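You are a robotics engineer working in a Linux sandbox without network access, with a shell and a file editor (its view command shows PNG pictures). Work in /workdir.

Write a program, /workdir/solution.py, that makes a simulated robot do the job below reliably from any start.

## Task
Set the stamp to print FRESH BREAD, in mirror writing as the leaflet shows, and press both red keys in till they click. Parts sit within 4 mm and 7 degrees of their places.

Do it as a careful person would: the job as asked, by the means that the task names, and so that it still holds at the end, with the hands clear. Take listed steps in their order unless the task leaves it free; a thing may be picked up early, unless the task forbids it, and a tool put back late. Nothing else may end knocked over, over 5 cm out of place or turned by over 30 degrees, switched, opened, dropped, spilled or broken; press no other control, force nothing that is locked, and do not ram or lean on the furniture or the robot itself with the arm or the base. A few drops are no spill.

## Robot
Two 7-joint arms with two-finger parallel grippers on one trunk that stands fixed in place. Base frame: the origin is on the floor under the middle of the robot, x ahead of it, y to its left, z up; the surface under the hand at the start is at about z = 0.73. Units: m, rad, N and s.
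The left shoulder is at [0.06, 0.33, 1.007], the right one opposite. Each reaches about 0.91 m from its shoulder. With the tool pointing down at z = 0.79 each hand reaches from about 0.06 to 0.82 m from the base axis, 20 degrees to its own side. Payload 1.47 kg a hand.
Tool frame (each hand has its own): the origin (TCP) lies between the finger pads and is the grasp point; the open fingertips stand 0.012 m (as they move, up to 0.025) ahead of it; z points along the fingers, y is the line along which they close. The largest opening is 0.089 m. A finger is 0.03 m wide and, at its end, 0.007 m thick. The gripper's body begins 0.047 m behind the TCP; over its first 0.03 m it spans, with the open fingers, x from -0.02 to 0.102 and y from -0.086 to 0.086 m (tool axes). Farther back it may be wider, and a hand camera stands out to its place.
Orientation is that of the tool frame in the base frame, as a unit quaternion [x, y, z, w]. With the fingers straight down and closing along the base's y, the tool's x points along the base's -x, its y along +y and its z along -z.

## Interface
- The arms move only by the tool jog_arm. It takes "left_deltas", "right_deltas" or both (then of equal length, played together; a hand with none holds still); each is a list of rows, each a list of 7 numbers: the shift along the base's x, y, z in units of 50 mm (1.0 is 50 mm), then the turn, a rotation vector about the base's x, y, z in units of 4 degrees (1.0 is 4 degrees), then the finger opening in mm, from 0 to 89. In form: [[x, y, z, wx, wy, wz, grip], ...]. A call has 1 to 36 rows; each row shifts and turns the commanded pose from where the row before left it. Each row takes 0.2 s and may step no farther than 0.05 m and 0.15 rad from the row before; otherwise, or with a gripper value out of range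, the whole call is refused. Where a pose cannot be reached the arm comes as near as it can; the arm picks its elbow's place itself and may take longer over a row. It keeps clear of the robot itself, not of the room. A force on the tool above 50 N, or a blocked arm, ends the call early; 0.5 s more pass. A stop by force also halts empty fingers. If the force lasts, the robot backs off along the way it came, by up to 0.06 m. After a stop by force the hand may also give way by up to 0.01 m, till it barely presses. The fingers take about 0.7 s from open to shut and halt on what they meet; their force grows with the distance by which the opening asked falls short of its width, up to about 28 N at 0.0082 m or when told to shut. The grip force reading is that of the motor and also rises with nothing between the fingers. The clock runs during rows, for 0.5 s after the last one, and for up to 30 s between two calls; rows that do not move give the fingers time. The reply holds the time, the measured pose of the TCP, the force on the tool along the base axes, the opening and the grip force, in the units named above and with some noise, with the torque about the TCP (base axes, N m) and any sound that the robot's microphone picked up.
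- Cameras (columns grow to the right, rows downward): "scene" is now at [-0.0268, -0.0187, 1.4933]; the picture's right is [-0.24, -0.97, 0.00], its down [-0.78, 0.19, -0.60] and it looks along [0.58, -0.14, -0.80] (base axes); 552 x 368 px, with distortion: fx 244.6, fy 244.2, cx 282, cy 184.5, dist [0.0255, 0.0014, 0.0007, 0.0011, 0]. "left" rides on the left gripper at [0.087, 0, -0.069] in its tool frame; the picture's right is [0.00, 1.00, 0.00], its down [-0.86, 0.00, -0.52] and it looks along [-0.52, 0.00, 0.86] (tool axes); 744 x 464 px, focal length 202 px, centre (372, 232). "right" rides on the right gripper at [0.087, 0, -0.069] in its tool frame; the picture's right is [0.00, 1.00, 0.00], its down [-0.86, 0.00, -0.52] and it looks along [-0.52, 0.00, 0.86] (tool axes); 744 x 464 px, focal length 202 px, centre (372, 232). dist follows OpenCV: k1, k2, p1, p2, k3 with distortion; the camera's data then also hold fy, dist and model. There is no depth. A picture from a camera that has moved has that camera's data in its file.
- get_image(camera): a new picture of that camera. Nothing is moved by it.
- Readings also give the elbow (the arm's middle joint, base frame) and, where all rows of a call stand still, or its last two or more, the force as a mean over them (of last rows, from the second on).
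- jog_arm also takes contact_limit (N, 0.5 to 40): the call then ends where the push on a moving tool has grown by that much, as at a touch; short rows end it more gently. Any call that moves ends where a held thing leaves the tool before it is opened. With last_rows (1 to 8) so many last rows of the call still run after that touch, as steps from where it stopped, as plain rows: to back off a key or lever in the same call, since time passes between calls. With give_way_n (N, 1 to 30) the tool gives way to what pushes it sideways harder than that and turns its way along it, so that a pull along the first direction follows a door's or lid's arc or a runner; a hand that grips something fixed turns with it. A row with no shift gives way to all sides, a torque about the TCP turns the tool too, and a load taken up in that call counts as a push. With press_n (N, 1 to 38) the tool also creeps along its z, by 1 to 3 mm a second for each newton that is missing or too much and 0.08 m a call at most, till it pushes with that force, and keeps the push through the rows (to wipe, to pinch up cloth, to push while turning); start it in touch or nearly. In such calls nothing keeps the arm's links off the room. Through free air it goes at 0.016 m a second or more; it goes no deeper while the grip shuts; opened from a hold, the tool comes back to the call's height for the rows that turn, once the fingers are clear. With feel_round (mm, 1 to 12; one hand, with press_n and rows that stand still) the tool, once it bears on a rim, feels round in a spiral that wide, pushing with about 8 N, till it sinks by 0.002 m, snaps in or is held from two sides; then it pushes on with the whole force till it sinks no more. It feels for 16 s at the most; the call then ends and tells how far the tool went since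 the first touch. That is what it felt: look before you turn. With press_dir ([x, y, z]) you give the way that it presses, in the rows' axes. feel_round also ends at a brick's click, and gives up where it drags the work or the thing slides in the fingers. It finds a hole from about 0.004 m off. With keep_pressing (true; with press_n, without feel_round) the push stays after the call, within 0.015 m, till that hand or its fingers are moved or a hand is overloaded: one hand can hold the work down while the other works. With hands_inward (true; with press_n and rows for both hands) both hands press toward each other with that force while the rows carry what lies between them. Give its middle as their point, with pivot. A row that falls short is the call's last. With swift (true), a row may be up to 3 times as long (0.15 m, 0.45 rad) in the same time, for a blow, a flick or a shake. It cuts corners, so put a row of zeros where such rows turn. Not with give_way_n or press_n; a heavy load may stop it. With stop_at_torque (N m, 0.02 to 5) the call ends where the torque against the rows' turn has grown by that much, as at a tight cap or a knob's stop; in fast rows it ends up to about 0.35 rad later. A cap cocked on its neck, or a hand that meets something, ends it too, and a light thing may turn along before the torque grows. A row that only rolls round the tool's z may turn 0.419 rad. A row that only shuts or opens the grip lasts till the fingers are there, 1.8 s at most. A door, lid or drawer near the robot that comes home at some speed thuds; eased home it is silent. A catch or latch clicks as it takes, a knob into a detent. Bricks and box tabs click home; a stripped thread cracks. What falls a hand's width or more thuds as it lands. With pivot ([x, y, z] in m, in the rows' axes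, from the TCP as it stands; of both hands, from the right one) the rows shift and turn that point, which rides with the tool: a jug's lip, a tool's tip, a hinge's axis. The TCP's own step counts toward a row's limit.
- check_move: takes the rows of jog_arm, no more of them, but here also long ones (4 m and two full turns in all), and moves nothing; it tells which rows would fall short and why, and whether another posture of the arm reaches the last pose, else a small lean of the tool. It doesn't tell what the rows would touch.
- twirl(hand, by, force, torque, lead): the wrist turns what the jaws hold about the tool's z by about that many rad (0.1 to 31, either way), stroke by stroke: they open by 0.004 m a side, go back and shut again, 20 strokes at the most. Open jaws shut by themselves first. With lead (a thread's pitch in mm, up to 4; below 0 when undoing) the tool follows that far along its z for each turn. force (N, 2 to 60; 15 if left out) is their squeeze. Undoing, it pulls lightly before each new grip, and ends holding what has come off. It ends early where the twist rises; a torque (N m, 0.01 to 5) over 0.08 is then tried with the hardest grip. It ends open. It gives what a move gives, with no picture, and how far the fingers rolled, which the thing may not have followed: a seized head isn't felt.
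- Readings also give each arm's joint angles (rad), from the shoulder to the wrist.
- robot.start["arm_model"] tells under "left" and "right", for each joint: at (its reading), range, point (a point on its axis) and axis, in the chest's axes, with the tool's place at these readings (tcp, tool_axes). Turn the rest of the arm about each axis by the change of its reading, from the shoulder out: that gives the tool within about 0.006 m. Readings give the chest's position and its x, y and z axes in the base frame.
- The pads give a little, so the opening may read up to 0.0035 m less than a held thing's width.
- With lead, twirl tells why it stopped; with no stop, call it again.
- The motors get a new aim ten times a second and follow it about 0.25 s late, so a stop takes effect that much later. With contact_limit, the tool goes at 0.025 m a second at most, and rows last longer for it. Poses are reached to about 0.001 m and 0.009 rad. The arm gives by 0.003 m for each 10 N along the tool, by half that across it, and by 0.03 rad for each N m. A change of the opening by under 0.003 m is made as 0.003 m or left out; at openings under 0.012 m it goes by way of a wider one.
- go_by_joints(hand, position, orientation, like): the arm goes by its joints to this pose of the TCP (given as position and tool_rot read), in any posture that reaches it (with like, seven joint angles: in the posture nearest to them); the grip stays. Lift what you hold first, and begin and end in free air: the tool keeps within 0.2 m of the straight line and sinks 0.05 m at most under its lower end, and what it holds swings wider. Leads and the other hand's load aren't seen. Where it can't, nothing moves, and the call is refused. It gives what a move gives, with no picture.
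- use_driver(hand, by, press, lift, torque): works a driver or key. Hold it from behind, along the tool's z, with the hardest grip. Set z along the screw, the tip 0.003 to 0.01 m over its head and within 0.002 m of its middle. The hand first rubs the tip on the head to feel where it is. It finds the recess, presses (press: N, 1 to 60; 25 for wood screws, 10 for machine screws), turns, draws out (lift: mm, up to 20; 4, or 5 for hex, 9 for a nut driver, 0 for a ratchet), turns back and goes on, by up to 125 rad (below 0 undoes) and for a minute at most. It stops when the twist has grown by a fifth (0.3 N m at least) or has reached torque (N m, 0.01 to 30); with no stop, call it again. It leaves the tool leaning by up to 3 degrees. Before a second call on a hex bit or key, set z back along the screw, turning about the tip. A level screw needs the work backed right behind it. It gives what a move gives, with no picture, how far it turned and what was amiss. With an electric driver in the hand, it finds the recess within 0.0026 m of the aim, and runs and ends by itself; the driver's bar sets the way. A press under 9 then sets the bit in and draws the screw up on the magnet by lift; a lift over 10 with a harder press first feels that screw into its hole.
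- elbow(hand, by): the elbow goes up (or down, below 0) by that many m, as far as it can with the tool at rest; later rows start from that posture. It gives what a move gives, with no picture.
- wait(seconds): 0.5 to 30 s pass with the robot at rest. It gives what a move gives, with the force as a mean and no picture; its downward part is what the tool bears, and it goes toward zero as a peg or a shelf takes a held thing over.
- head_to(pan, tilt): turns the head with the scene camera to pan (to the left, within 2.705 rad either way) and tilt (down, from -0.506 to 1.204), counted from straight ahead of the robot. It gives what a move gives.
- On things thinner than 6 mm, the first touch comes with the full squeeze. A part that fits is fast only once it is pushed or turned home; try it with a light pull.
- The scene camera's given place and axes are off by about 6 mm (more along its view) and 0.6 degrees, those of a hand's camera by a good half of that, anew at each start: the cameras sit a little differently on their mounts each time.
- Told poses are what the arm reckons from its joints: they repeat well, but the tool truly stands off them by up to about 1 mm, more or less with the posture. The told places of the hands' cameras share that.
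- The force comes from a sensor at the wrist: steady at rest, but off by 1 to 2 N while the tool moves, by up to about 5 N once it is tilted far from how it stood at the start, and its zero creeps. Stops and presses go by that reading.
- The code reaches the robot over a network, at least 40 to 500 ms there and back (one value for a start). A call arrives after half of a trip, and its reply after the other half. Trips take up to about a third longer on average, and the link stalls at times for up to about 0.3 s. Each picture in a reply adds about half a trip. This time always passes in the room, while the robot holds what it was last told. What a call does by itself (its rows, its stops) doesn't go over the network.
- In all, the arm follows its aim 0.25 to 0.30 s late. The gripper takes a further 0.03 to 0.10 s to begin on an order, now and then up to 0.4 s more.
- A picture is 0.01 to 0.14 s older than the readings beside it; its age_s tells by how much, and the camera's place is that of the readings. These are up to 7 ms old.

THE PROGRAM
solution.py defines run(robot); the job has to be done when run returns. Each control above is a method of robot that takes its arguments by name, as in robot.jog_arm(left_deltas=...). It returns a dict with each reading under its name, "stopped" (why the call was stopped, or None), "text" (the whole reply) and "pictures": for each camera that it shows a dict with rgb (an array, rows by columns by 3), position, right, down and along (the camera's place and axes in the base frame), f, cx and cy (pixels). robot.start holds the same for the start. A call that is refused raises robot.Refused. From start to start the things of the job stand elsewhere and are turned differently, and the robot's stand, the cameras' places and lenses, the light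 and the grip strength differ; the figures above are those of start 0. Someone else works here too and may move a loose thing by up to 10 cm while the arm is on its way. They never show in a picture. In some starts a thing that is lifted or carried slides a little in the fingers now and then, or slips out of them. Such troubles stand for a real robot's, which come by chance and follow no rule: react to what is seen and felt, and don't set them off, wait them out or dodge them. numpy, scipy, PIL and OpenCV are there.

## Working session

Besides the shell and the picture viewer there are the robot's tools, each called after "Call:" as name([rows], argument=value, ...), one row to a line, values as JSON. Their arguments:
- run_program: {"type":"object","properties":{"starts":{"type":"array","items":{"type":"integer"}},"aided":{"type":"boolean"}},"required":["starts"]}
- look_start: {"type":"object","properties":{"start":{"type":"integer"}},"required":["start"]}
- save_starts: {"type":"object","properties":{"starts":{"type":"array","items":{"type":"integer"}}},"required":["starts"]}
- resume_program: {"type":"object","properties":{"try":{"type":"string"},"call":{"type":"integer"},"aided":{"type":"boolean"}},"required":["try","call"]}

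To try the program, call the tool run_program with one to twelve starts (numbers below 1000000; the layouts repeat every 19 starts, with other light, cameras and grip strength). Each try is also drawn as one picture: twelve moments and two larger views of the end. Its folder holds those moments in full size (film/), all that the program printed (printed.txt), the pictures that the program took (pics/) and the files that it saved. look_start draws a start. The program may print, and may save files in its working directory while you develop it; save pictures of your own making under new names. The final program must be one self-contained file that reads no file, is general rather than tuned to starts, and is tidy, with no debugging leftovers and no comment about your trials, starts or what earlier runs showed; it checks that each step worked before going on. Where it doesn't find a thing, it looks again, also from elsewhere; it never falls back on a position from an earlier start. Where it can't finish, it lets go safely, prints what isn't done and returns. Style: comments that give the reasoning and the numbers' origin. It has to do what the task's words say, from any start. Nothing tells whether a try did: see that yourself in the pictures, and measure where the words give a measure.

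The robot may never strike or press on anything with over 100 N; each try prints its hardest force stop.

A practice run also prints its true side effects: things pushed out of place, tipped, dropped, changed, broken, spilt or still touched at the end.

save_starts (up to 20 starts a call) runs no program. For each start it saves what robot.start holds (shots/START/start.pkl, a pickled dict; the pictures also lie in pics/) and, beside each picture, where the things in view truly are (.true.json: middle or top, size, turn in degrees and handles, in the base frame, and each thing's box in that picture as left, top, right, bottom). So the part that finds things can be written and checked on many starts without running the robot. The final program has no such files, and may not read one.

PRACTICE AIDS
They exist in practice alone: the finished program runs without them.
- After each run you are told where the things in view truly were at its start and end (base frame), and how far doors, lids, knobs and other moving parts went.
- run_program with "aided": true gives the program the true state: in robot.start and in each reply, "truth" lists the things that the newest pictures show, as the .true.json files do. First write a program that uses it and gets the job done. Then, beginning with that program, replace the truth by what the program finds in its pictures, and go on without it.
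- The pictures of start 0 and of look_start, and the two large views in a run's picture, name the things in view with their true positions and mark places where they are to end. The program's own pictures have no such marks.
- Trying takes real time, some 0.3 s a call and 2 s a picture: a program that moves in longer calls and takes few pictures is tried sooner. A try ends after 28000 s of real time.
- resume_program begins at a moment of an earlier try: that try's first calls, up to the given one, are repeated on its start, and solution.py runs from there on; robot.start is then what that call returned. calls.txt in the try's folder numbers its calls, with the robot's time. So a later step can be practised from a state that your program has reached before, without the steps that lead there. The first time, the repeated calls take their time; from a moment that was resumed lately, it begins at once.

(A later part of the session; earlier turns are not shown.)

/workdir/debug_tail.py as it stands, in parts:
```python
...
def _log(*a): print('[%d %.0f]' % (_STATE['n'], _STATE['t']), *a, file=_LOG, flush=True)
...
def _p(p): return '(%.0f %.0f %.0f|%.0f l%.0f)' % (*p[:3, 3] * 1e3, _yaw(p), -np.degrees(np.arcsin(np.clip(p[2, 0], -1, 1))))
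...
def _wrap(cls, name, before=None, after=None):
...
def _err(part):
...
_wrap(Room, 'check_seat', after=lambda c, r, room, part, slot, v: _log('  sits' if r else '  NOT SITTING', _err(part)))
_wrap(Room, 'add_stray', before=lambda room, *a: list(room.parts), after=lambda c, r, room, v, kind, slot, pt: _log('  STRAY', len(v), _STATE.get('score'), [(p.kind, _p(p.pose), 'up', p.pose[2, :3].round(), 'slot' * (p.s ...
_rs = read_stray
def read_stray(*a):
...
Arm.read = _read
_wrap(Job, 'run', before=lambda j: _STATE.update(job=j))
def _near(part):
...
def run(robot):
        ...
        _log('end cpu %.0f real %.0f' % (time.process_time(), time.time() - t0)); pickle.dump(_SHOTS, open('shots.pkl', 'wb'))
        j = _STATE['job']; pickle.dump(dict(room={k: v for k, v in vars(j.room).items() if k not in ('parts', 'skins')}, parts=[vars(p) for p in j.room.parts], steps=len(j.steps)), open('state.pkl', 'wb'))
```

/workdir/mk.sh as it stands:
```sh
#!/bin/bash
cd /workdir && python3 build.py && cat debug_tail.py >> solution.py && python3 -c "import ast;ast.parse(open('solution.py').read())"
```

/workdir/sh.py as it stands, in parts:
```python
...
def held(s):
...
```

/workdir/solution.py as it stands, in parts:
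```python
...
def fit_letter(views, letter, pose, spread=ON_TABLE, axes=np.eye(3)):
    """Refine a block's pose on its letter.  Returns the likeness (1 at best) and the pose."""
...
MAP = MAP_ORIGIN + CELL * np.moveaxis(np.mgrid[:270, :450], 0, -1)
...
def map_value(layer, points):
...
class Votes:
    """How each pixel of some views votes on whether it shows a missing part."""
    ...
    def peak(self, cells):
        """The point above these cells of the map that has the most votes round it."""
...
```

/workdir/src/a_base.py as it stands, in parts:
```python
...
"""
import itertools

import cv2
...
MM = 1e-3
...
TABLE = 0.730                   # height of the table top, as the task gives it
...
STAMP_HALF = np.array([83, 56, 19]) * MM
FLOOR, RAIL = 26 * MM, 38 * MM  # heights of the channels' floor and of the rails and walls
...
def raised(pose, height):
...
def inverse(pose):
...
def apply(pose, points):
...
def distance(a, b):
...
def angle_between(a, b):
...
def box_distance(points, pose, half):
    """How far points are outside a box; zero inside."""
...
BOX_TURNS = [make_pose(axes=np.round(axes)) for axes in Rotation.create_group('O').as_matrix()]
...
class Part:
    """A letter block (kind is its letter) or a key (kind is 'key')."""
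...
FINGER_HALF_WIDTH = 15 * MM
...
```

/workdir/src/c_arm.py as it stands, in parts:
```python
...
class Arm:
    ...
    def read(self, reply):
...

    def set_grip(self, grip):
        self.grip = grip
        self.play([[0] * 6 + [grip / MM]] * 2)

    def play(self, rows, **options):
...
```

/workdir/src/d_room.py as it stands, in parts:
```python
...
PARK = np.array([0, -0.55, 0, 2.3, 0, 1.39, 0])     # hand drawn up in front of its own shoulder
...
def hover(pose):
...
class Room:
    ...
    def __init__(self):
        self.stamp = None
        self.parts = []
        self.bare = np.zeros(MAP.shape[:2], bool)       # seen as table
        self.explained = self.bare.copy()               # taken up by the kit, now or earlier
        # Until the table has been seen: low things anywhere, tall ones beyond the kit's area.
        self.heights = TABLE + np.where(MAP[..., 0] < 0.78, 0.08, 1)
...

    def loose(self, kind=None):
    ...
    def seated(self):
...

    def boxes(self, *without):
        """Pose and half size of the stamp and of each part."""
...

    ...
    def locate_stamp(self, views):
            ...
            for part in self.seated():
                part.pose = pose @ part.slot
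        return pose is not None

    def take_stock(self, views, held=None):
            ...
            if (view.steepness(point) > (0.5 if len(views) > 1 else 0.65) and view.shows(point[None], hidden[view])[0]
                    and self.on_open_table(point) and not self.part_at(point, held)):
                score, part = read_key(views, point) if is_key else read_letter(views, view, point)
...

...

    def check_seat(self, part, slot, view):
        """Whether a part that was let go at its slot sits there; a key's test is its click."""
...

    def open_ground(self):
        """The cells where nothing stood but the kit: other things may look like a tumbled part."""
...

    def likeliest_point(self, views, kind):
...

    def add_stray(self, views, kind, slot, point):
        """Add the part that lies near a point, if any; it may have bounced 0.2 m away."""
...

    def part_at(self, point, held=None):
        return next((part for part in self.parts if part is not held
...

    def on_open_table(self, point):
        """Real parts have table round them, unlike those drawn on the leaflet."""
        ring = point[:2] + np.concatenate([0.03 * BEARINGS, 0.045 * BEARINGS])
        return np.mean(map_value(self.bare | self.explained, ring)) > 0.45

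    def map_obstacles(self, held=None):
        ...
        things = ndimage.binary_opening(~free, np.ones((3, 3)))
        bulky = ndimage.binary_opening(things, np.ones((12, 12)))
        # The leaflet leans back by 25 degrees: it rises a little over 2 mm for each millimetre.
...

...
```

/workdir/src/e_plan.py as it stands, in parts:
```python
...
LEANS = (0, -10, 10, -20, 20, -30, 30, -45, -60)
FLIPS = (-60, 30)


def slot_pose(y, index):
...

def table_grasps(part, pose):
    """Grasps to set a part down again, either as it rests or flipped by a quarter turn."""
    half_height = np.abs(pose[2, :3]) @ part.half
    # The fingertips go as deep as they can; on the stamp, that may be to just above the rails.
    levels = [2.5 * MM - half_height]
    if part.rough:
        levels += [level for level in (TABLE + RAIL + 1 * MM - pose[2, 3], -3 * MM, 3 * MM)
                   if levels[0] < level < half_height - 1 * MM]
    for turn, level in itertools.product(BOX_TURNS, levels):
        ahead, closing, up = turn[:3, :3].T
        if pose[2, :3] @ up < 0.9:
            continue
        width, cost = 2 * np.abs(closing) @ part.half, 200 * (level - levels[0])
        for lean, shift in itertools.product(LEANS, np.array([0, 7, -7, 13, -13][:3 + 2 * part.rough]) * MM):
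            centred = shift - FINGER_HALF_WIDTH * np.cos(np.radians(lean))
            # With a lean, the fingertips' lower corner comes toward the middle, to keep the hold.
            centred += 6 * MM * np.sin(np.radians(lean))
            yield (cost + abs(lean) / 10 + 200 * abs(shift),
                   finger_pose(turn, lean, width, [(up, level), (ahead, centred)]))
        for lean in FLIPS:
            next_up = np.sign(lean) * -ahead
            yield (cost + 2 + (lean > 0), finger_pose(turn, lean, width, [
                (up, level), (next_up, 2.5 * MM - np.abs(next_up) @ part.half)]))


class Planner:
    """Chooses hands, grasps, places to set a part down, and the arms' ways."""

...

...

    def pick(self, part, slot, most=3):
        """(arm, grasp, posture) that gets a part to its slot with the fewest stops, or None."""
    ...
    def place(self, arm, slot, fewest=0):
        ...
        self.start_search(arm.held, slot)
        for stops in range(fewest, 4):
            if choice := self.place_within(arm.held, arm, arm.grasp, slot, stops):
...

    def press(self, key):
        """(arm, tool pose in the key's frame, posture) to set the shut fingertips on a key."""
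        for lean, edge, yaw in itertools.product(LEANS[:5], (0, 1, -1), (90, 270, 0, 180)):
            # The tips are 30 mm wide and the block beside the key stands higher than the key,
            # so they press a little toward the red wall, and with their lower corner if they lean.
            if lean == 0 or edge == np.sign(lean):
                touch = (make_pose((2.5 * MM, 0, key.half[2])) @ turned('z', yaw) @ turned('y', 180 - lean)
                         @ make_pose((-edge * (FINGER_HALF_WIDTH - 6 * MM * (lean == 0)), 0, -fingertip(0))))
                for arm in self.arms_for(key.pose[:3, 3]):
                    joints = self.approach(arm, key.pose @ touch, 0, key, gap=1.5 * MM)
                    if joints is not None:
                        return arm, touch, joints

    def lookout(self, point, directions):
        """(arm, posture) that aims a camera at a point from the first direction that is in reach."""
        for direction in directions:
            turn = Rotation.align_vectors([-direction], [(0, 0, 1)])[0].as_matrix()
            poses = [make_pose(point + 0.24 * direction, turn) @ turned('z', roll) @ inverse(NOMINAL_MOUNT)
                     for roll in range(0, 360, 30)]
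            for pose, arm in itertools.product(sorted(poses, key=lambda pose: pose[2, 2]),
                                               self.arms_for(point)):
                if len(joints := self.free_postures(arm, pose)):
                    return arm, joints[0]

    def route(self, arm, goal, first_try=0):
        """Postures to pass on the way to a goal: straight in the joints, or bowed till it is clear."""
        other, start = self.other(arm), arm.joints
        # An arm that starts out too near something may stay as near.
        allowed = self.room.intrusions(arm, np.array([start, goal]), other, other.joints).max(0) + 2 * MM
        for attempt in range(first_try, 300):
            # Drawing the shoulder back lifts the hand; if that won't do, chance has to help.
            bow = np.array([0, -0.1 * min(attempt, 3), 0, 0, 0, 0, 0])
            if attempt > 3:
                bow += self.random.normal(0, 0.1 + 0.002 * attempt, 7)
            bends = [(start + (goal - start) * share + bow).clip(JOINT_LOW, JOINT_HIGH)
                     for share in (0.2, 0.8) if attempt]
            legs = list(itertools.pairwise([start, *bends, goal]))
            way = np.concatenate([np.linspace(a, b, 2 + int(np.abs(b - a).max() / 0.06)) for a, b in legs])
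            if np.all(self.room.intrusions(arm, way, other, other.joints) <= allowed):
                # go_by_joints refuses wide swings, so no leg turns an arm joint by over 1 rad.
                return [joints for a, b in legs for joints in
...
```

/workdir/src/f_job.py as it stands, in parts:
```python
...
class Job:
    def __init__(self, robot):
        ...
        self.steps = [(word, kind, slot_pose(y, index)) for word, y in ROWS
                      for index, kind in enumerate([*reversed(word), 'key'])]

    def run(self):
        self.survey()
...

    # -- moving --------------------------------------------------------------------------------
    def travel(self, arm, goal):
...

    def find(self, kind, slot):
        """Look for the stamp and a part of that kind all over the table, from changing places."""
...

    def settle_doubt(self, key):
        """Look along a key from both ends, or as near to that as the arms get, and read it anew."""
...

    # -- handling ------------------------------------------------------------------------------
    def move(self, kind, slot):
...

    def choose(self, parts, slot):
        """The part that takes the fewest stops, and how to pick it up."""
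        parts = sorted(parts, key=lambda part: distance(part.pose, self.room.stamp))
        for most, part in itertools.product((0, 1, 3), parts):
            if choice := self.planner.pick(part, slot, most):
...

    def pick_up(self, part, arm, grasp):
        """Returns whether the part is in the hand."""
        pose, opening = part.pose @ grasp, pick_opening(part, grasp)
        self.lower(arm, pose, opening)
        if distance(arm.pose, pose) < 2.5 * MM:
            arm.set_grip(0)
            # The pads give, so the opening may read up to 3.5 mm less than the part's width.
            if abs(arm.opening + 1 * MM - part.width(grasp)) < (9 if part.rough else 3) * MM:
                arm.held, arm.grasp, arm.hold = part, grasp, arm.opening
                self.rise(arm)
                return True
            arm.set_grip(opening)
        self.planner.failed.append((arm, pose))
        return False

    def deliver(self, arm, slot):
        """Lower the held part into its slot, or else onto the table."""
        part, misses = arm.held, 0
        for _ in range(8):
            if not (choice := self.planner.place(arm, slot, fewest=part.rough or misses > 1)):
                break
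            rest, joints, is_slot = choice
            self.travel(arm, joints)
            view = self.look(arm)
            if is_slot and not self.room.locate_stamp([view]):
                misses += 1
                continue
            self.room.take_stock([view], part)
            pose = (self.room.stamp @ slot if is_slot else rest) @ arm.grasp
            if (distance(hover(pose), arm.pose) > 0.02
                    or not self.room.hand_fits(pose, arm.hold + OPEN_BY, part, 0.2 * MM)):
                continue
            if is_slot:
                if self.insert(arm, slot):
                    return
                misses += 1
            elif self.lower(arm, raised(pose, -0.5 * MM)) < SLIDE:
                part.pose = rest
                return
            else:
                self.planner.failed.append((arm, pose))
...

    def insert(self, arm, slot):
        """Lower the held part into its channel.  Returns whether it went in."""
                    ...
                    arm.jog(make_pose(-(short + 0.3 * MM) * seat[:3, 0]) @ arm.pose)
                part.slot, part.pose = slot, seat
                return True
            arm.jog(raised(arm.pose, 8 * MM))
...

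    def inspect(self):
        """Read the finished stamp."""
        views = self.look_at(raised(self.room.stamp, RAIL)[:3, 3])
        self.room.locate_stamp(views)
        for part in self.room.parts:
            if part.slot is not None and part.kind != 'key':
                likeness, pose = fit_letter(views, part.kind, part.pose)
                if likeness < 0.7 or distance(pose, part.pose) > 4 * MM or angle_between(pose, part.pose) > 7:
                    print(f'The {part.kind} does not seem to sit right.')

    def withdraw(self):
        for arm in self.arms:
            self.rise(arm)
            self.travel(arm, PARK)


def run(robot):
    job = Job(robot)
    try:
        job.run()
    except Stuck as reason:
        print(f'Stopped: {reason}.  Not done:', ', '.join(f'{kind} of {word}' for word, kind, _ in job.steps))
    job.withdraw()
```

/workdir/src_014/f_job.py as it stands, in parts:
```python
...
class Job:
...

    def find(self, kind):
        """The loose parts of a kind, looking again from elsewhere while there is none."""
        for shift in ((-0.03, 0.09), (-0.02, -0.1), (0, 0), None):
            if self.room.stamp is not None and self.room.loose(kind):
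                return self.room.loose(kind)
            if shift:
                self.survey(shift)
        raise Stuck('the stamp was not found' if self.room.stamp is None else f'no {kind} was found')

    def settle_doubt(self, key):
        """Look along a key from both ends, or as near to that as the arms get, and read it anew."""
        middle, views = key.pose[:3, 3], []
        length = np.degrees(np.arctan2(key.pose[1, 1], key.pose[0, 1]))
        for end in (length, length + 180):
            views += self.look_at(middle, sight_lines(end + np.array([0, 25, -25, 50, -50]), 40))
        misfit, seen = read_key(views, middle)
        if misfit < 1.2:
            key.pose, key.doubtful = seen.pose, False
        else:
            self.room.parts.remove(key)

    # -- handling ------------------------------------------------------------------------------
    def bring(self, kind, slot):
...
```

View /workdir/v/a.png

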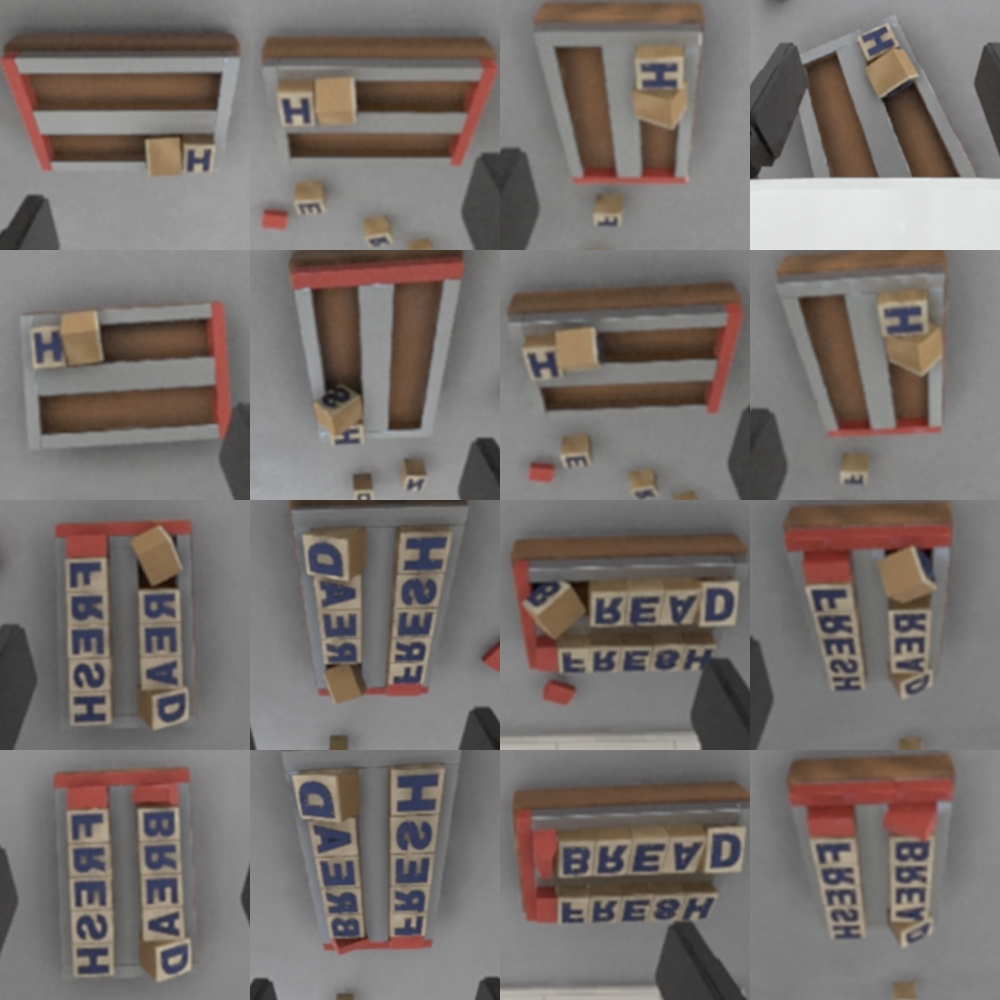

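```bash
cd /workdir && python3 - <<'E'
def sub(f,a,b,n=1):
    s=open(f).read(); assert s.count(a)>=1,(f,a); open(f,'w').write(s.replace(a,b) if n==0 else s.replace(a,b,n))
def between(f,a,b,new):
    s=open(f).read(); i=s.index(a); j=s.index(b,i) if b else len(s); open(f,'w').write(s[:i]+new+s[j:])
f='src/f_job.py'
between(f,"    def run(self):","    # -- moving",'''        self.jostled = False            # something has happened at the stamp that needs a check

    def open_steps(self):
        return [(word, kind, slot) for word, kind, slot in self.steps
                if not (part := self.room.in_slot(slot)) or (kind == 'key' and not part.locked)]

    def run(self):
        self.survey()
        tries = collections.Counter()
        while steps := self.open_steps():
            word, kind, slot = steps[0]
            tries[word, kind] += 1
            if tries[word, kind] > 25:
                raise Stuck(f'the {kind} could not be brought home')
            if self.room.stamp_lost or not (self.room.in_slot(slot) or self.room.loose(kind)):
                self.find(kind)
            elif self.jostled and not any(part.rough for part in self.room.parts):
                self.review()
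            elif key := self.room.in_slot(slot):
                self.press(key)
            else:
                self.move(kind, slot)
        for part in self.inspect():
            print(f'The {part.kind} does not seem to sit right.')

''')
sub(f,"""'key'])]

        self.jostled""","""'key'])]
        self.jostled""")
between(f,"    def find(self, kind, slot):","    def settle_doubt",'''    def find(self, kind):
        """Look all over the table for the stamp and a part of that kind, from changing places."""
        for shift in ((-0.03, 0.09), (-0.02, -0.08), (0, 0)):
            views = self.survey(shift)
            if not self.room.stamp_lost and not self.room.loose(kind):
                self.search(kind, self.room.likeliest_point(views, kind))
            if not self.room.stamp_lost and self.room.loose(kind):
                return
        raise Stuck('the stamp was not found' if self.room.stamp_lost else f'no {kind} was found')

    def search(self, kind, point):
        """Look at a point from all round for a part that may lie any way up, even on the stamp."""
        point = np.array([*point[:2], TABLE + 0.03])
        views = self.look_at(point)
        for bearing in (0, 90, 180, 270):
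            views += self.look_at(point, sight_lines(bearing + np.array([0, 30, -30]), 40))
        if len(views) > 1:
            self.room.locate_stamp(views)
            self.room.take_stock(views)
            self.room.add_stray(views, kind, point)

''')
between(f,"    # -- handling","    def choose(",'''    def inspect(self):
        """Read the stamp from a little aside.  Returns the blocks that don't sit right."""
        views = self.look_at(apply(self.room.stamp, (0, 0, RAIL)),
                             sight_lines([180, 135, 225], 20) + FROM_ABOVE)
        self.room.locate_stamp(views)
        return [part for part in self.room.seated()
                if part.kind != 'key' and not self.room.sits(part.kind, part.slot, views, 4 * MM, 7)]

    def review(self):
        """A tumbling part may have unseated the last block set; if so, that is set again."""
        self.jostled = False
        for part in self.inspect():
            if part is self.room.seated()[-1]:
                self.room.parts.remove(part)
                self.search(part.kind, part.pose[:3, 3])

    # -- handling ------------------------------------------------------------------------------
    def move(self, kind, slot):
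        """Take a part of that kind one move nearer to its slot, and see where it has ended up."""
        # One that has tumbled may be in the way, so it goes first.
        parts = [part for part in self.room.loose(kind) if part.rough] or self.room.loose(kind)
        if doubtful := [part for part in parts if part.doubtful]:
            return self.settle_doubt(doubtful[0])
        part, arm, grasp, joints = self.choose(parts, slot)
        self.travel(arm, joints)
        if not self.check_pick(part, arm, grasp):
            return
        clicks, count = arm.clicks, len(self.room.loose(kind))
        try:
            if self.pick_up(part, arm, grasp):
                self.deliver(arm, slot)
            lost = part.rough
        except Dropped:
            lost = True
        self.let_go(arm)
        view = self.look(arm)
        if part.slot is not None or (lost and self.room.near_stamp(part.pose)):
            self.room.locate_stamp([view])
            # A key's test is its click, which may already have come.
            part.locked = kind == 'key' and arm.clicks > clicks
            if part.locked or not lost if kind == 'key' else self.room.sits(kind, slot, [view], 2.5 * MM, 5):
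                return self.room.seat(part, slot)
            lost = self.jostled = True
        if lost:
            self.room.parts.remove(part)
        self.room.take_stock([view])
        if len(self.room.loose(kind)) < count:
            self.search(kind, part.pose[:3, 3])

''')
between(f,"    def pick_up(","    def insert(",'''    def pick_up(self, part, arm, grasp):
        """Returns whether the part is in the hand."""
        pose, opening = part.pose @ grasp, pick_opening(part, grasp)
        early = self.lower(arm, pose, opening)
        # A tumbled part may lie aslant: the hand then feels its way, and takes what width it gets.
        if early < (6 if part.rough else 2.5) * MM:
            arm.set_grip(0, **{'give_way_n': NUDGE} if part.rough else {})
            # The pads give, so the opening may read up to 3.5 mm less than the part's width.
            if abs(arm.opening + 1 * MM - part.width(grasp)) < (13 if part.rough else 3) * MM:
                arm.held, arm.grasp = part, inverse(part.pose) @ raised(pose, early)
                arm.hold = min(arm.opening, part.width(grasp))
                self.rise(arm)
                return True
            arm.set_grip(opening)
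        self.planner.failed.append((arm, pose))
        return False

    def deliver(self, arm, slot):
        """Lower the held part into its slot, or else onto the table."""
        part, misses = arm.held, 0
        for _ in range(8):
            to_table = part.rough or misses > 1 or self.room.stamp_lost
            if not (choice := self.planner.place(arm, slot, fewest=int(to_table))):
                break
            rest, joints, is_slot = choice
            self.travel(arm, joints)
            view = self.look(arm)
            if is_slot and not self.room.locate_stamp([view]):
                continue
            self.room.take_stock([view], part)
            pose = (self.room.stamp @ slot if is_slot else rest) @ arm.grasp
            if (distance(hover(pose), arm.pose) > 0.02
                    or not self.room.hand_fits(pose, arm.hold + OPEN_BY, part, 0.2 * MM)):
                continue
            if is_slot:
                if self.insert(arm, slot):
                    return
                misses += 1
            elif self.lower(arm, raised(pose, -0.5 * MM)) < SLIDE:
                part.pose = rest
                return
            else:
                self.planner.failed.append((arm, pose))
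            self.rise(arm)
        raise Stuck(f'the {part.kind} could not be put down')

''')
sub(f,"""                part.slot, part.pose = slot, seat
                return True""","""                part.slot = slot
                return True""")
between(f,"    def press(self, key):",None,'''    def press(self, key):
        """Press a key with the shut fingertips, harder and harder till it clicks."""
        if not (choice := self.planner.press(key)):
            raise Stuck('no hand can press the key')
        arm, touch, joints = choice
        self.travel(arm, joints)
        seen = self.room.locate_stamp([self.look(arm)])
        pose = key.pose @ touch
        if not seen or distance(hover(pose), arm.pose) > 0.02:
            return
        arm.set_grip(0)
        idle, clicks = arm.force[2], arm.clicks
        if self.lower(arm, pose) < SLIDE:
            # Each of these steps adds some 3 N.
            for _ in range(20):
                if arm.clicks > clicks or arm.force[2] - idle > HARDEST_PRESS:
                    break
                arm.play([[0, 0, -2 * MM / 0.05, 0, 0, 0, 0]] + [[0] * 7] * 2)
        is_down = abs(arm.pose[2, 3] - pose[2, 3]) < 2.5 * MM
        self.rise(arm)
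        key.locked = arm.clicks > clicks
        if key.locked:
            return
        self.planner.failed.append((arm, pose))
        if is_down:
            # It may be locked all the same, so it must not be pulled at.
            print('A key is all the way down, but no click was heard.')
            key.locked = True
        else:
            self.room.parts.remove(key)
            self.search('key', key.pose[:3, 3])

    def withdraw(self):
        """Set down whatever is still in a hand, right where it is, and draw the arms back."""
        for arm in self.arms:
            with contextlib.suppress(Dropped):
                if arm.held:
                    lowest = apply(arm.held.pose, arm.held.corners)[:, 2].min()
                    self.lower(arm, raised(arm.pose, TABLE - lowest))
            self.let_go(arm)
        for arm in self.arms:
            with contextlib.suppress(Stuck):
                self.travel(arm, PARK)


def run(robot):
    job = Job(robot)
    try:
        job.run()
    except (Stuck, robot.Refused) as reason:
        left = ', '.join(f'the {kind} of {word}' for word, kind, _ in job.open_steps())
        print(f'Stopped: {reason}.  Not done: {left or "the last check"}.')
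    job.withdraw()
''')
sub('src/a_base.py',"import itertools\n","import collections\nimport contextlib\nimport itertools\n")
f='src/c_arm.py'
sub(f,"""    def set_grip(self, grip):
        self.grip = grip
        self.play([[0] * 6 + [grip / MM]] * 2)""","""    def set_grip(self, grip, **options):
        self.grip = grip
        self.play([[0] * 6 + [grip / MM]] * 2, **options)""")
f='src/d_room.py'
sub(f,"""        self.stamp = None
        self.parts = []
""","""        self.stamp = None               # its pose when it was last seen
        self.stamp_lost = True          # it wasn't found in the last look for it
        self.parts = []
""")
sub(f,"""        # Until the table has""","""        self.bulky = self.bare.copy()                   # taken up by big things, like the leaflet
        # Until the table has""")
sub(f,"""    def boxes(self""","""    def in_slot(self, slot):
        return next((part for part in self.parts if part.slot is slot), None)

    def seat(self, part, slot):
        \"\"\"Note that a part sits in a slot; seated() lists them in the order of this.\"\"\"
        part.slot, part.pose, part.rough = slot, self.stamp @ slot, False
        self.parts.append(self.parts.pop(self.parts.index(part)))

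    def near_stamp(self, pose):
        return box_distance(pose[:3, 3], self.stamp, STAMP_HALF + (0, 0, 1)) < 0.04

    def boxes(self""")
sub(f,"""                part.pose = pose @ part.slot
        return pose is not None""","""                part.pose = pose @ part.slot
        self.stamp_lost = pose is None
        return not self.stamp_lost""")
between(f,"    def check_seat(","    def open_ground",'''    def sits(self, letter, slot, views, most_off, most_turned):
        """Whether the views show that letter in that slot."""
        seat = self.stamp @ slot
        likeness, pose = fit_letter(views, letter, seat)
        return likeness > 0.8 and distance(pose, seat) < most_off and angle_between(pose, seat) < most_turned

''')
between(f,"    def add_stray(","    def part_at",'''    def add_stray(self, views, kind, point):
        """Add the unknown part that lies near a point, if any; it may have bounced 0.2 m away."""
        votes = Votes(views, kind, self.stamp, self.parts)
        near = self.open_ground() & (np.linalg.norm(MAP - point[:2], axis=2) < 0.2)
        score, part = read_stray(votes, votes.peak(MAP[near]))
        # A part in full view gets 500 to 1100 square millimetres of votes, mere noise under 100.
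        if score > 180 and map_value(self.heights, part.pose[:3, 3]) <= TABLE:
            self.parts.append(part)
            self.map_obstacles()

''')
sub(f,"""        return np.mean(map_value(self.bare | self.explained, ring)) > 0.45""","""        return (np.mean(map_value(self.bare | self.explained, ring)) > 0.45
                and not (is_key and map_value(self.bulky, point)))""")
sub(f,"def on_open_table(self, point):","def on_open_table(self, point, is_key):")
sub(f,"self.on_open_table(point)","self.on_open_table(point, is_key)")
sub(f,"        bulky = ndimage.binary_opening(things","        bulky = self.bulky = ndimage.binary_opening(things")
f='src/e_plan.py'
between(f,"def table_grasps(","class Planner",'''def table_grasps(part, pose):
    """Grasps to set a part down again, either as it rests or flipped by a quarter turn."""
    half_height = np.abs(pose[2, :3]) @ part.half
    levels, leans, shifts, flips = [2.5 * MM - half_height], LEANS, (0, 7, -7), FLIPS
    if pose[2, 3] - half_height > TABLE + 5 * MM:
        # On top of something, a leaning hand would wedge, and the rails may be in the way.
        levels += [level for level in (TABLE + RAIL + 2 * MM - pose[2, 3], -3 * MM, 3 * MM)
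                   if levels[0] < level < half_height]
        leans, shifts, flips = LEANS[:5], (0, 7, -7, 13, -13), ()
    for turn, level in itertools.product(BOX_TURNS, levels):
        ahead, closing, up = turn[:3, :3].T
        if pose[2, :3] @ up < 0.9:
            continue
        width, cost = 2 * np.abs(closing) @ part.half, 200 * (level - levels[0])
        for lean, shift in itertools.product(leans, shifts):
            # With a lean, the fingertips' lower corner comes toward the middle, to keep the hold.
            edge = (shift + 6 * np.sin(np.radians(lean))) * MM - FINGER_HALF_WIDTH * np.cos(np.radians(lean))
            yield (cost + abs(lean) / 10 + abs(shift) / 5,
                   finger_pose(turn, lean, width, [(up, level), (ahead, edge)]))
        for lean in flips:
            next_up = np.sign(lean) * -ahead
            yield (2 + (lean > 0), finger_pose(turn, lean, width, [
                (up, level), (next_up, 2.5 * MM - np.abs(next_up) @ part.half)]))


''')
sub(f,"def pick(self, part, slot, most=3):","def pick(self, part, slot, most):")
sub(f,"for stops in range(fewest, 4):","for stops in range(fewest, MOST_STOPS + 1):")
sub(f,"FLIPS = (-60, 30)\n","FLIPS = (-60, 30)\nMOST_STOPS = 4                  # off the stamp, two flips, and one to change hands or grasp\n")
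sub('src/f_job.py',"itertools.product((0, 1, 3), parts)","itertools.product((0, 1, MOST_STOPS), parts)")
d='debug_tail.py'
import re
s=open(d).read()
s=re.sub(r"_wrap\(Room, 'check_seat'.*\n","""_wrap(Room, 'sits', after=lambda c, r, room, kind, slot, v, off, *a: (not r or off < .003) and _log('  sits' if r else '  NOT SITTING', kind, off, _err(Part(kind, room.stamp @ slot))))
""",s)
s=s.replace("room, v, kind, slot, pt:","room, v, kind, pt:").replace("steps=len(j.steps)","steps=len(j.open_steps())")
s=s.replace("_wrap(Job, 'run',","_wrap(Arm, 'set_grip', after=lambda c, r, arm, g, **k: k and _log('  closed %.1f' % (arm.opening * 1e3), arm.force, _p(arm.pose)))\n_wrap(Job, 'run',")
open(d,'w').write(s)
E
./mk.sh && cat induce.py >> solution.py
```

```text
(no output)
```

Call:
run_program(starts=[20,22,24,37], aided=true)

```text
start 20: the program ran to its end; ended at 2612 s after 1191 calls; force stops 0; side effects: none; picture: runs/018_start20/film.png
truly, at the start (base frame, m): word stamp middle [0.573, 0.201, 0.749], turned -18.0 degrees; letter h block middle [0.48, -0.26, 0.744], turned 78.0 degrees; letter s block middle [0.773, 0.167, 0.744], turned 63.0 degrees; letter e block middle [0.477, -0.096, 0.744], turned 92.0 degrees; letter r block middle [0.737, 0.32, 0.744], turned 36.0 degrees; letter f block middle [0.779, 0.229, 0.744], turned -116.0 degrees; letter d block middle [0.669, -0.242, 0.744], turned -95.0 degrees; letter a block middle [0.833, 0.071, 0.744], turned -175.0 degrees; letter e block middle [0.725, 0.233, 0.744], turned 21.0 degrees; letter r block middle [0.628, 0.404, 0.744], turned 53.0 degrees; letter b block middle [0.731, -0.137, 0.744], turned 56.0 degrees; red lock key middle [0.772, -0.278, 0.738], turned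 65.0 degrees; red lock key middle [0.642, 0.047, 0.738], turned 127.0 degrees; letter n block middle [0.655, -0.152, 0.744], turned -1.0 degrees; letter p block middle [0.655, 0.334, 0.744], turned -84.0 degrees
truly, at the end (base frame, m): word stamp middle [0.574, 0.203, 0.749], turned -28.0 degrees; letter h block middle [0.537, 0.253, 0.77], turned 152.0 degrees; letter s block middle [0.558, 0.242, 0.77], turned -28.0 degrees; letter e block middle [0.554, 0.185, 0.77], turned -28.0 degrees; letter r block middle [0.601, 0.219, 0.77], turned -28.0 degrees; letter f block middle [0.622, 0.207, 0.77], turned -29.0 degrees; letter d block middle [0.512, 0.208, 0.77], turned -28.0 degrees; letter a block middle [0.533, 0.196, 0.77], turned -28.0 degrees; letter e block middle [0.579, 0.23, 0.77], turned -29.0 degrees; letter r block middle [0.575, 0.173, 0.77], turned -28.0 degrees; letter b block middle [0.596, 0.162, 0.77], turned -28.0 degrees; red lock key middle [0.615, 0.152, 0.768], turned 150.0 degrees; red lock key middle [0.639, 0.198, 0.768], turned -29.0 degrees; letter p block middle [0.655, 0.343, 0.744], turned -84.0 degrees; brass bearing middle [0.645, -0.445, 0.742], turned -85.0 degrees; brass bearing middle [0.645, -0.51, 0.742], turned -95.0 degrees

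start 22: the program ran to its end; ended at 1688 s after 818 calls; force stops 0; side effects: wr table was pushed out of place; picture: runs/018_start22/film.png
truly, at the start (base frame, m): word stamp middle [0.596, 0.064, 0.749], turned -86.0 degrees; letter h block middle [0.466, 0.136, 0.744], turned 30.0 degrees; letter s block middle [0.616, 0.193, 0.744], turned -166.0 degrees; letter e block middle [0.588, -0.057, 0.744], turned -128.0 degrees; letter r block middle [0.489, -0.079, 0.744], turned -22.0 degrees; letter f block middle [0.494, 0.423, 0.744], turned -130.0 degrees; letter d block middle [0.731, -0.191, 0.744], turned -53.0 degrees; letter a block middle [0.456, -0.156, 0.744], turned -23.0 degrees; letter e block middle [0.645, 0.309, 0.744], turned -92.0 degrees; letter r block middle [0.71, 0.143, 0.744], turned 119.0 degrees; letter b block middle [0.697, 0.269, 0.744], turned -92.0 degrees; red lock key middle [0.443, -0.007, 0.738], turned -169.0 degrees; red lock key middle [0.723, -0.009, 0.738], turned -129.0 degrees; letter n block middle [0.555, -0.152, 0.744], turned -1.0 degrees; letter p block middle [0.555, 0.334, 0.744], turned -84.0 degrees; brass bearing middle [0.545, -0.445, 0.742], turned -85.0 degrees
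truly, at the end (base frame, m): word stamp middle [0.597, 0.065, 0.749], turned -86.0 degrees; letter h block middle [0.619, 0.123, 0.77], turned 94.0 degrees; letter s block middle [0.62, 0.099, 0.77], turned -86.0 degrees; letter e block middle [0.622, 0.075, 0.77], turned -86.0 degrees; letter r block middle [0.624, 0.051, 0.77], turned -86.0 degrees; letter f block middle [0.788, -0.148, 0.742], turned 116.0 degrees; letter d block middle [0.731, -0.191, 0.744], turned -53.0 degrees; letter a block middle [0.456, -0.156, 0.744], turned -23.0 degrees; letter e block middle [0.645, 0.309, 0.744], turned -92.0 degrees; letter r block middle [0.499, -0.26, 0.744], turned -90.0 degrees; letter b block middle [0.697, 0.269, 0.744], turned -92.0 degrees; red lock key middle [0.443, -0.007, 0.738], turned -169.0 degrees; red lock key middle [0.723, -0.009, 0.738], turned -129.0 degrees; letter p block middle [0.555, 0.334, 0.744], turned -84.0 degrees; brass bearing middle [0.545, -0.445, 0.742], turned -85.0 degrees; brass bearing middle [0.545, -0.51, 0.742], turned -95.0 degrees
Stopped: the F could not be brought home.  Not done: the F of FRESH, the key of FRESH, the D of BREAD, the A of BREAD, the E of BREAD, the R of BREAD, the B of BREAD, the key of BREAD.

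start 24: the program ran to its end; ended at 71 s after 43 calls; force stops 0; side effects: none; picture: runs/018_start24/film.png
truly, at the start (base frame, m): word stamp middle [0.573, -0.001, 0.749], turned -38.0 degrees; letter h block middle [0.758, 0.007, 0.744], turned -115.0 degrees; letter s block middle [0.646, 0.352, 0.744], turned -141.0 degrees; letter e block middle [0.689, -0.191, 0.744], turned 121.0 degrees; letter r block middle [0.813, -0.001, 0.744], turned 25.0 degrees; letter f block middle [0.641, 0.173, 0.744], turned 87.0 degrees; letter d block middle [0.533, 0.139, 0.744], turned -134.0 degrees; letter a block middle [0.518, -0.139, 0.744], turned -15.0 degrees; letter e block middle [0.726, 0.163, 0.744], turned -153.0 degrees; letter r block middle [0.743, 0.24, 0.744], turned 53.0 degrees; letter b block middle [0.729, -0.343, 0.744], turned 154.0 degrees; red lock key middle [0.76, -0.181, 0.738], turned -72.0 degrees; red lock key middle [0.742, -0.128, 0.738], turned 62.0 degrees; letter p block middle [0.605, 0.284, 0.744], turned -84.0 degrees; letter n block middle [0.605, -0.202, 0.744], turned -1.0 degrees
truly, at the end (base frame, m): word stamp middle [0.573, -0.001, 0.749], turned -38.0 degrees; letter h block middle [0.578, 0.091, 0.744], turned 103.0 degrees; letter s block middle [0.646, 0.352, 0.744], turned -141.0 degrees; letter e block middle [0.689, -0.191, 0.744], turned 121.0 degrees; letter r block middle [0.813, -0.001, 0.744], turned 25.0 degrees; letter f block middle [0.641, 0.173, 0.744], turned 87.0 degrees; letter d block middle [0.531, 0.145, 0.744], turned -137.0 degrees; letter a block middle [0.518, -0.139, 0.744], turned -15.0 degrees; letter e block middle [0.726, 0.163, 0.744], turned -153.0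 degrees; letter r block middle [0.743, 0.24, 0.744], turned 53.0 degrees; letter b block middle [0.729, -0.343, 0.744], turned 154.0 degrees; red lock key middle [0.76, -0.181, 0.738], turned -72.0 degrees; red lock key middle [0.742, -0.128, 0.738], turned 62.0 degrees; letter p block middle [0.605, 0.284, 0.744], turned -84.0 degrees; letter n block middle [0.605, -0.202, 0.744], turned -1.0 degrees; brass bearing middle [0.595, -0.495, 0.742], turned -85.0 degrees
Stopped: no hand can get at the H.  Not done: the H of FRESH, the S of FRESH, the E of FRESH, the R of FRESH, the F of FRESH, the key of FRESH, the D of BREAD, the A of BREAD, the E of BREAD, the R of BREAD, the B of BREAD, the key of BREAD.

start 37: the program ran to its end; ended at 1264 s after 683 calls; force stops 0; side effects: ws fresh s on the floor; wr table was pushed out of place; picture: runs/018_start37/film.png
truly, at the start (base frame, m): word stamp middle [0.553, -0.027, 0.749], turned -8.0 degrees; letter h block middle [0.759, -0.005, 0.744], turned 167.0 degrees; letter s block middle [0.82, -0.078, 0.744], turned 117.0 degrees; letter e block middle [0.555, -0.335, 0.744], turned -150.0 degrees; letter r block middle [0.655, 0.107, 0.744], turned -80.0 degrees; letter f block middle [0.663, 0.188, 0.744], turned -68.0 degrees; letter d block middle [0.727, -0.382, 0.744], turned -108.0 degrees; letter a block middle [0.416, -0.269, 0.744], turned 46.0 degrees; letter e block middle [0.727, 0.07, 0.744], turned 85.0 degrees; letter r block middle [0.727, 0.258, 0.744], turned 177.0 degrees; letter b block middle [0.703, -0.271, 0.744], turned -163.0 degrees; red lock key middle [0.568, -0.162, 0.738], turned 155.0 degrees; red lock key middle [0.523, 0.103, 0.738], turned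 96.0 degrees; letter n block middle [0.605, -0.252, 0.744], turned -1.0 degrees; brass bearing middle [0.595, -0.545, 0.742], turned -85.0 degrees; letter p block middle [0.605, 0.234, 0.744], turned -84.0 degrees
truly, at the end (base frame, m): word stamp middle [0.553, -0.028, 0.749], turned -8.0 degrees; letter h block middle [0.501, 0.006, 0.77], turned 172.0 degrees; letter e block middle [0.555, -0.335, 0.744], turned -150.0 degrees; letter r block middle [0.655, 0.107, 0.744], turned -80.0 degrees; letter f block middle [0.663, 0.188, 0.744], turned -68.0 degrees; letter d block middle [0.727, -0.382, 0.744], turned -108.0 degrees; letter a block middle [0.416, -0.269, 0.744], turned 46.0 degrees; letter e block middle [0.727, 0.07, 0.744], turned 85.0 degrees; letter r block middle [0.727, 0.258, 0.744], turned 177.0 degrees; letter b block middle [0.703, -0.271, 0.744], turned -163.0 degrees; red lock key middle [0.568, -0.162, 0.738], turned 155.0 degrees; red lock key middle [0.523, 0.103, 0.738], turned 96.0 degrees; letter n block middle [0.605, -0.252, 0.744], turned -1.0 degrees; letter p block middle [0.605, 0.234, 0.744], turned -84.0 degrees; brass bearing middle [0.595, -0.545, 0.742], turned -85.0 degrees
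Stopped: the S could not be brought home.  Not done: the S of FRESH, the E of FRESH, the R of FRESH, the F of FRESH, the key of FRESH, the D of BREAD, the A of BREAD, the E of BREAD, the R of BREAD, the B of BREAD, the key of BREAD.
```

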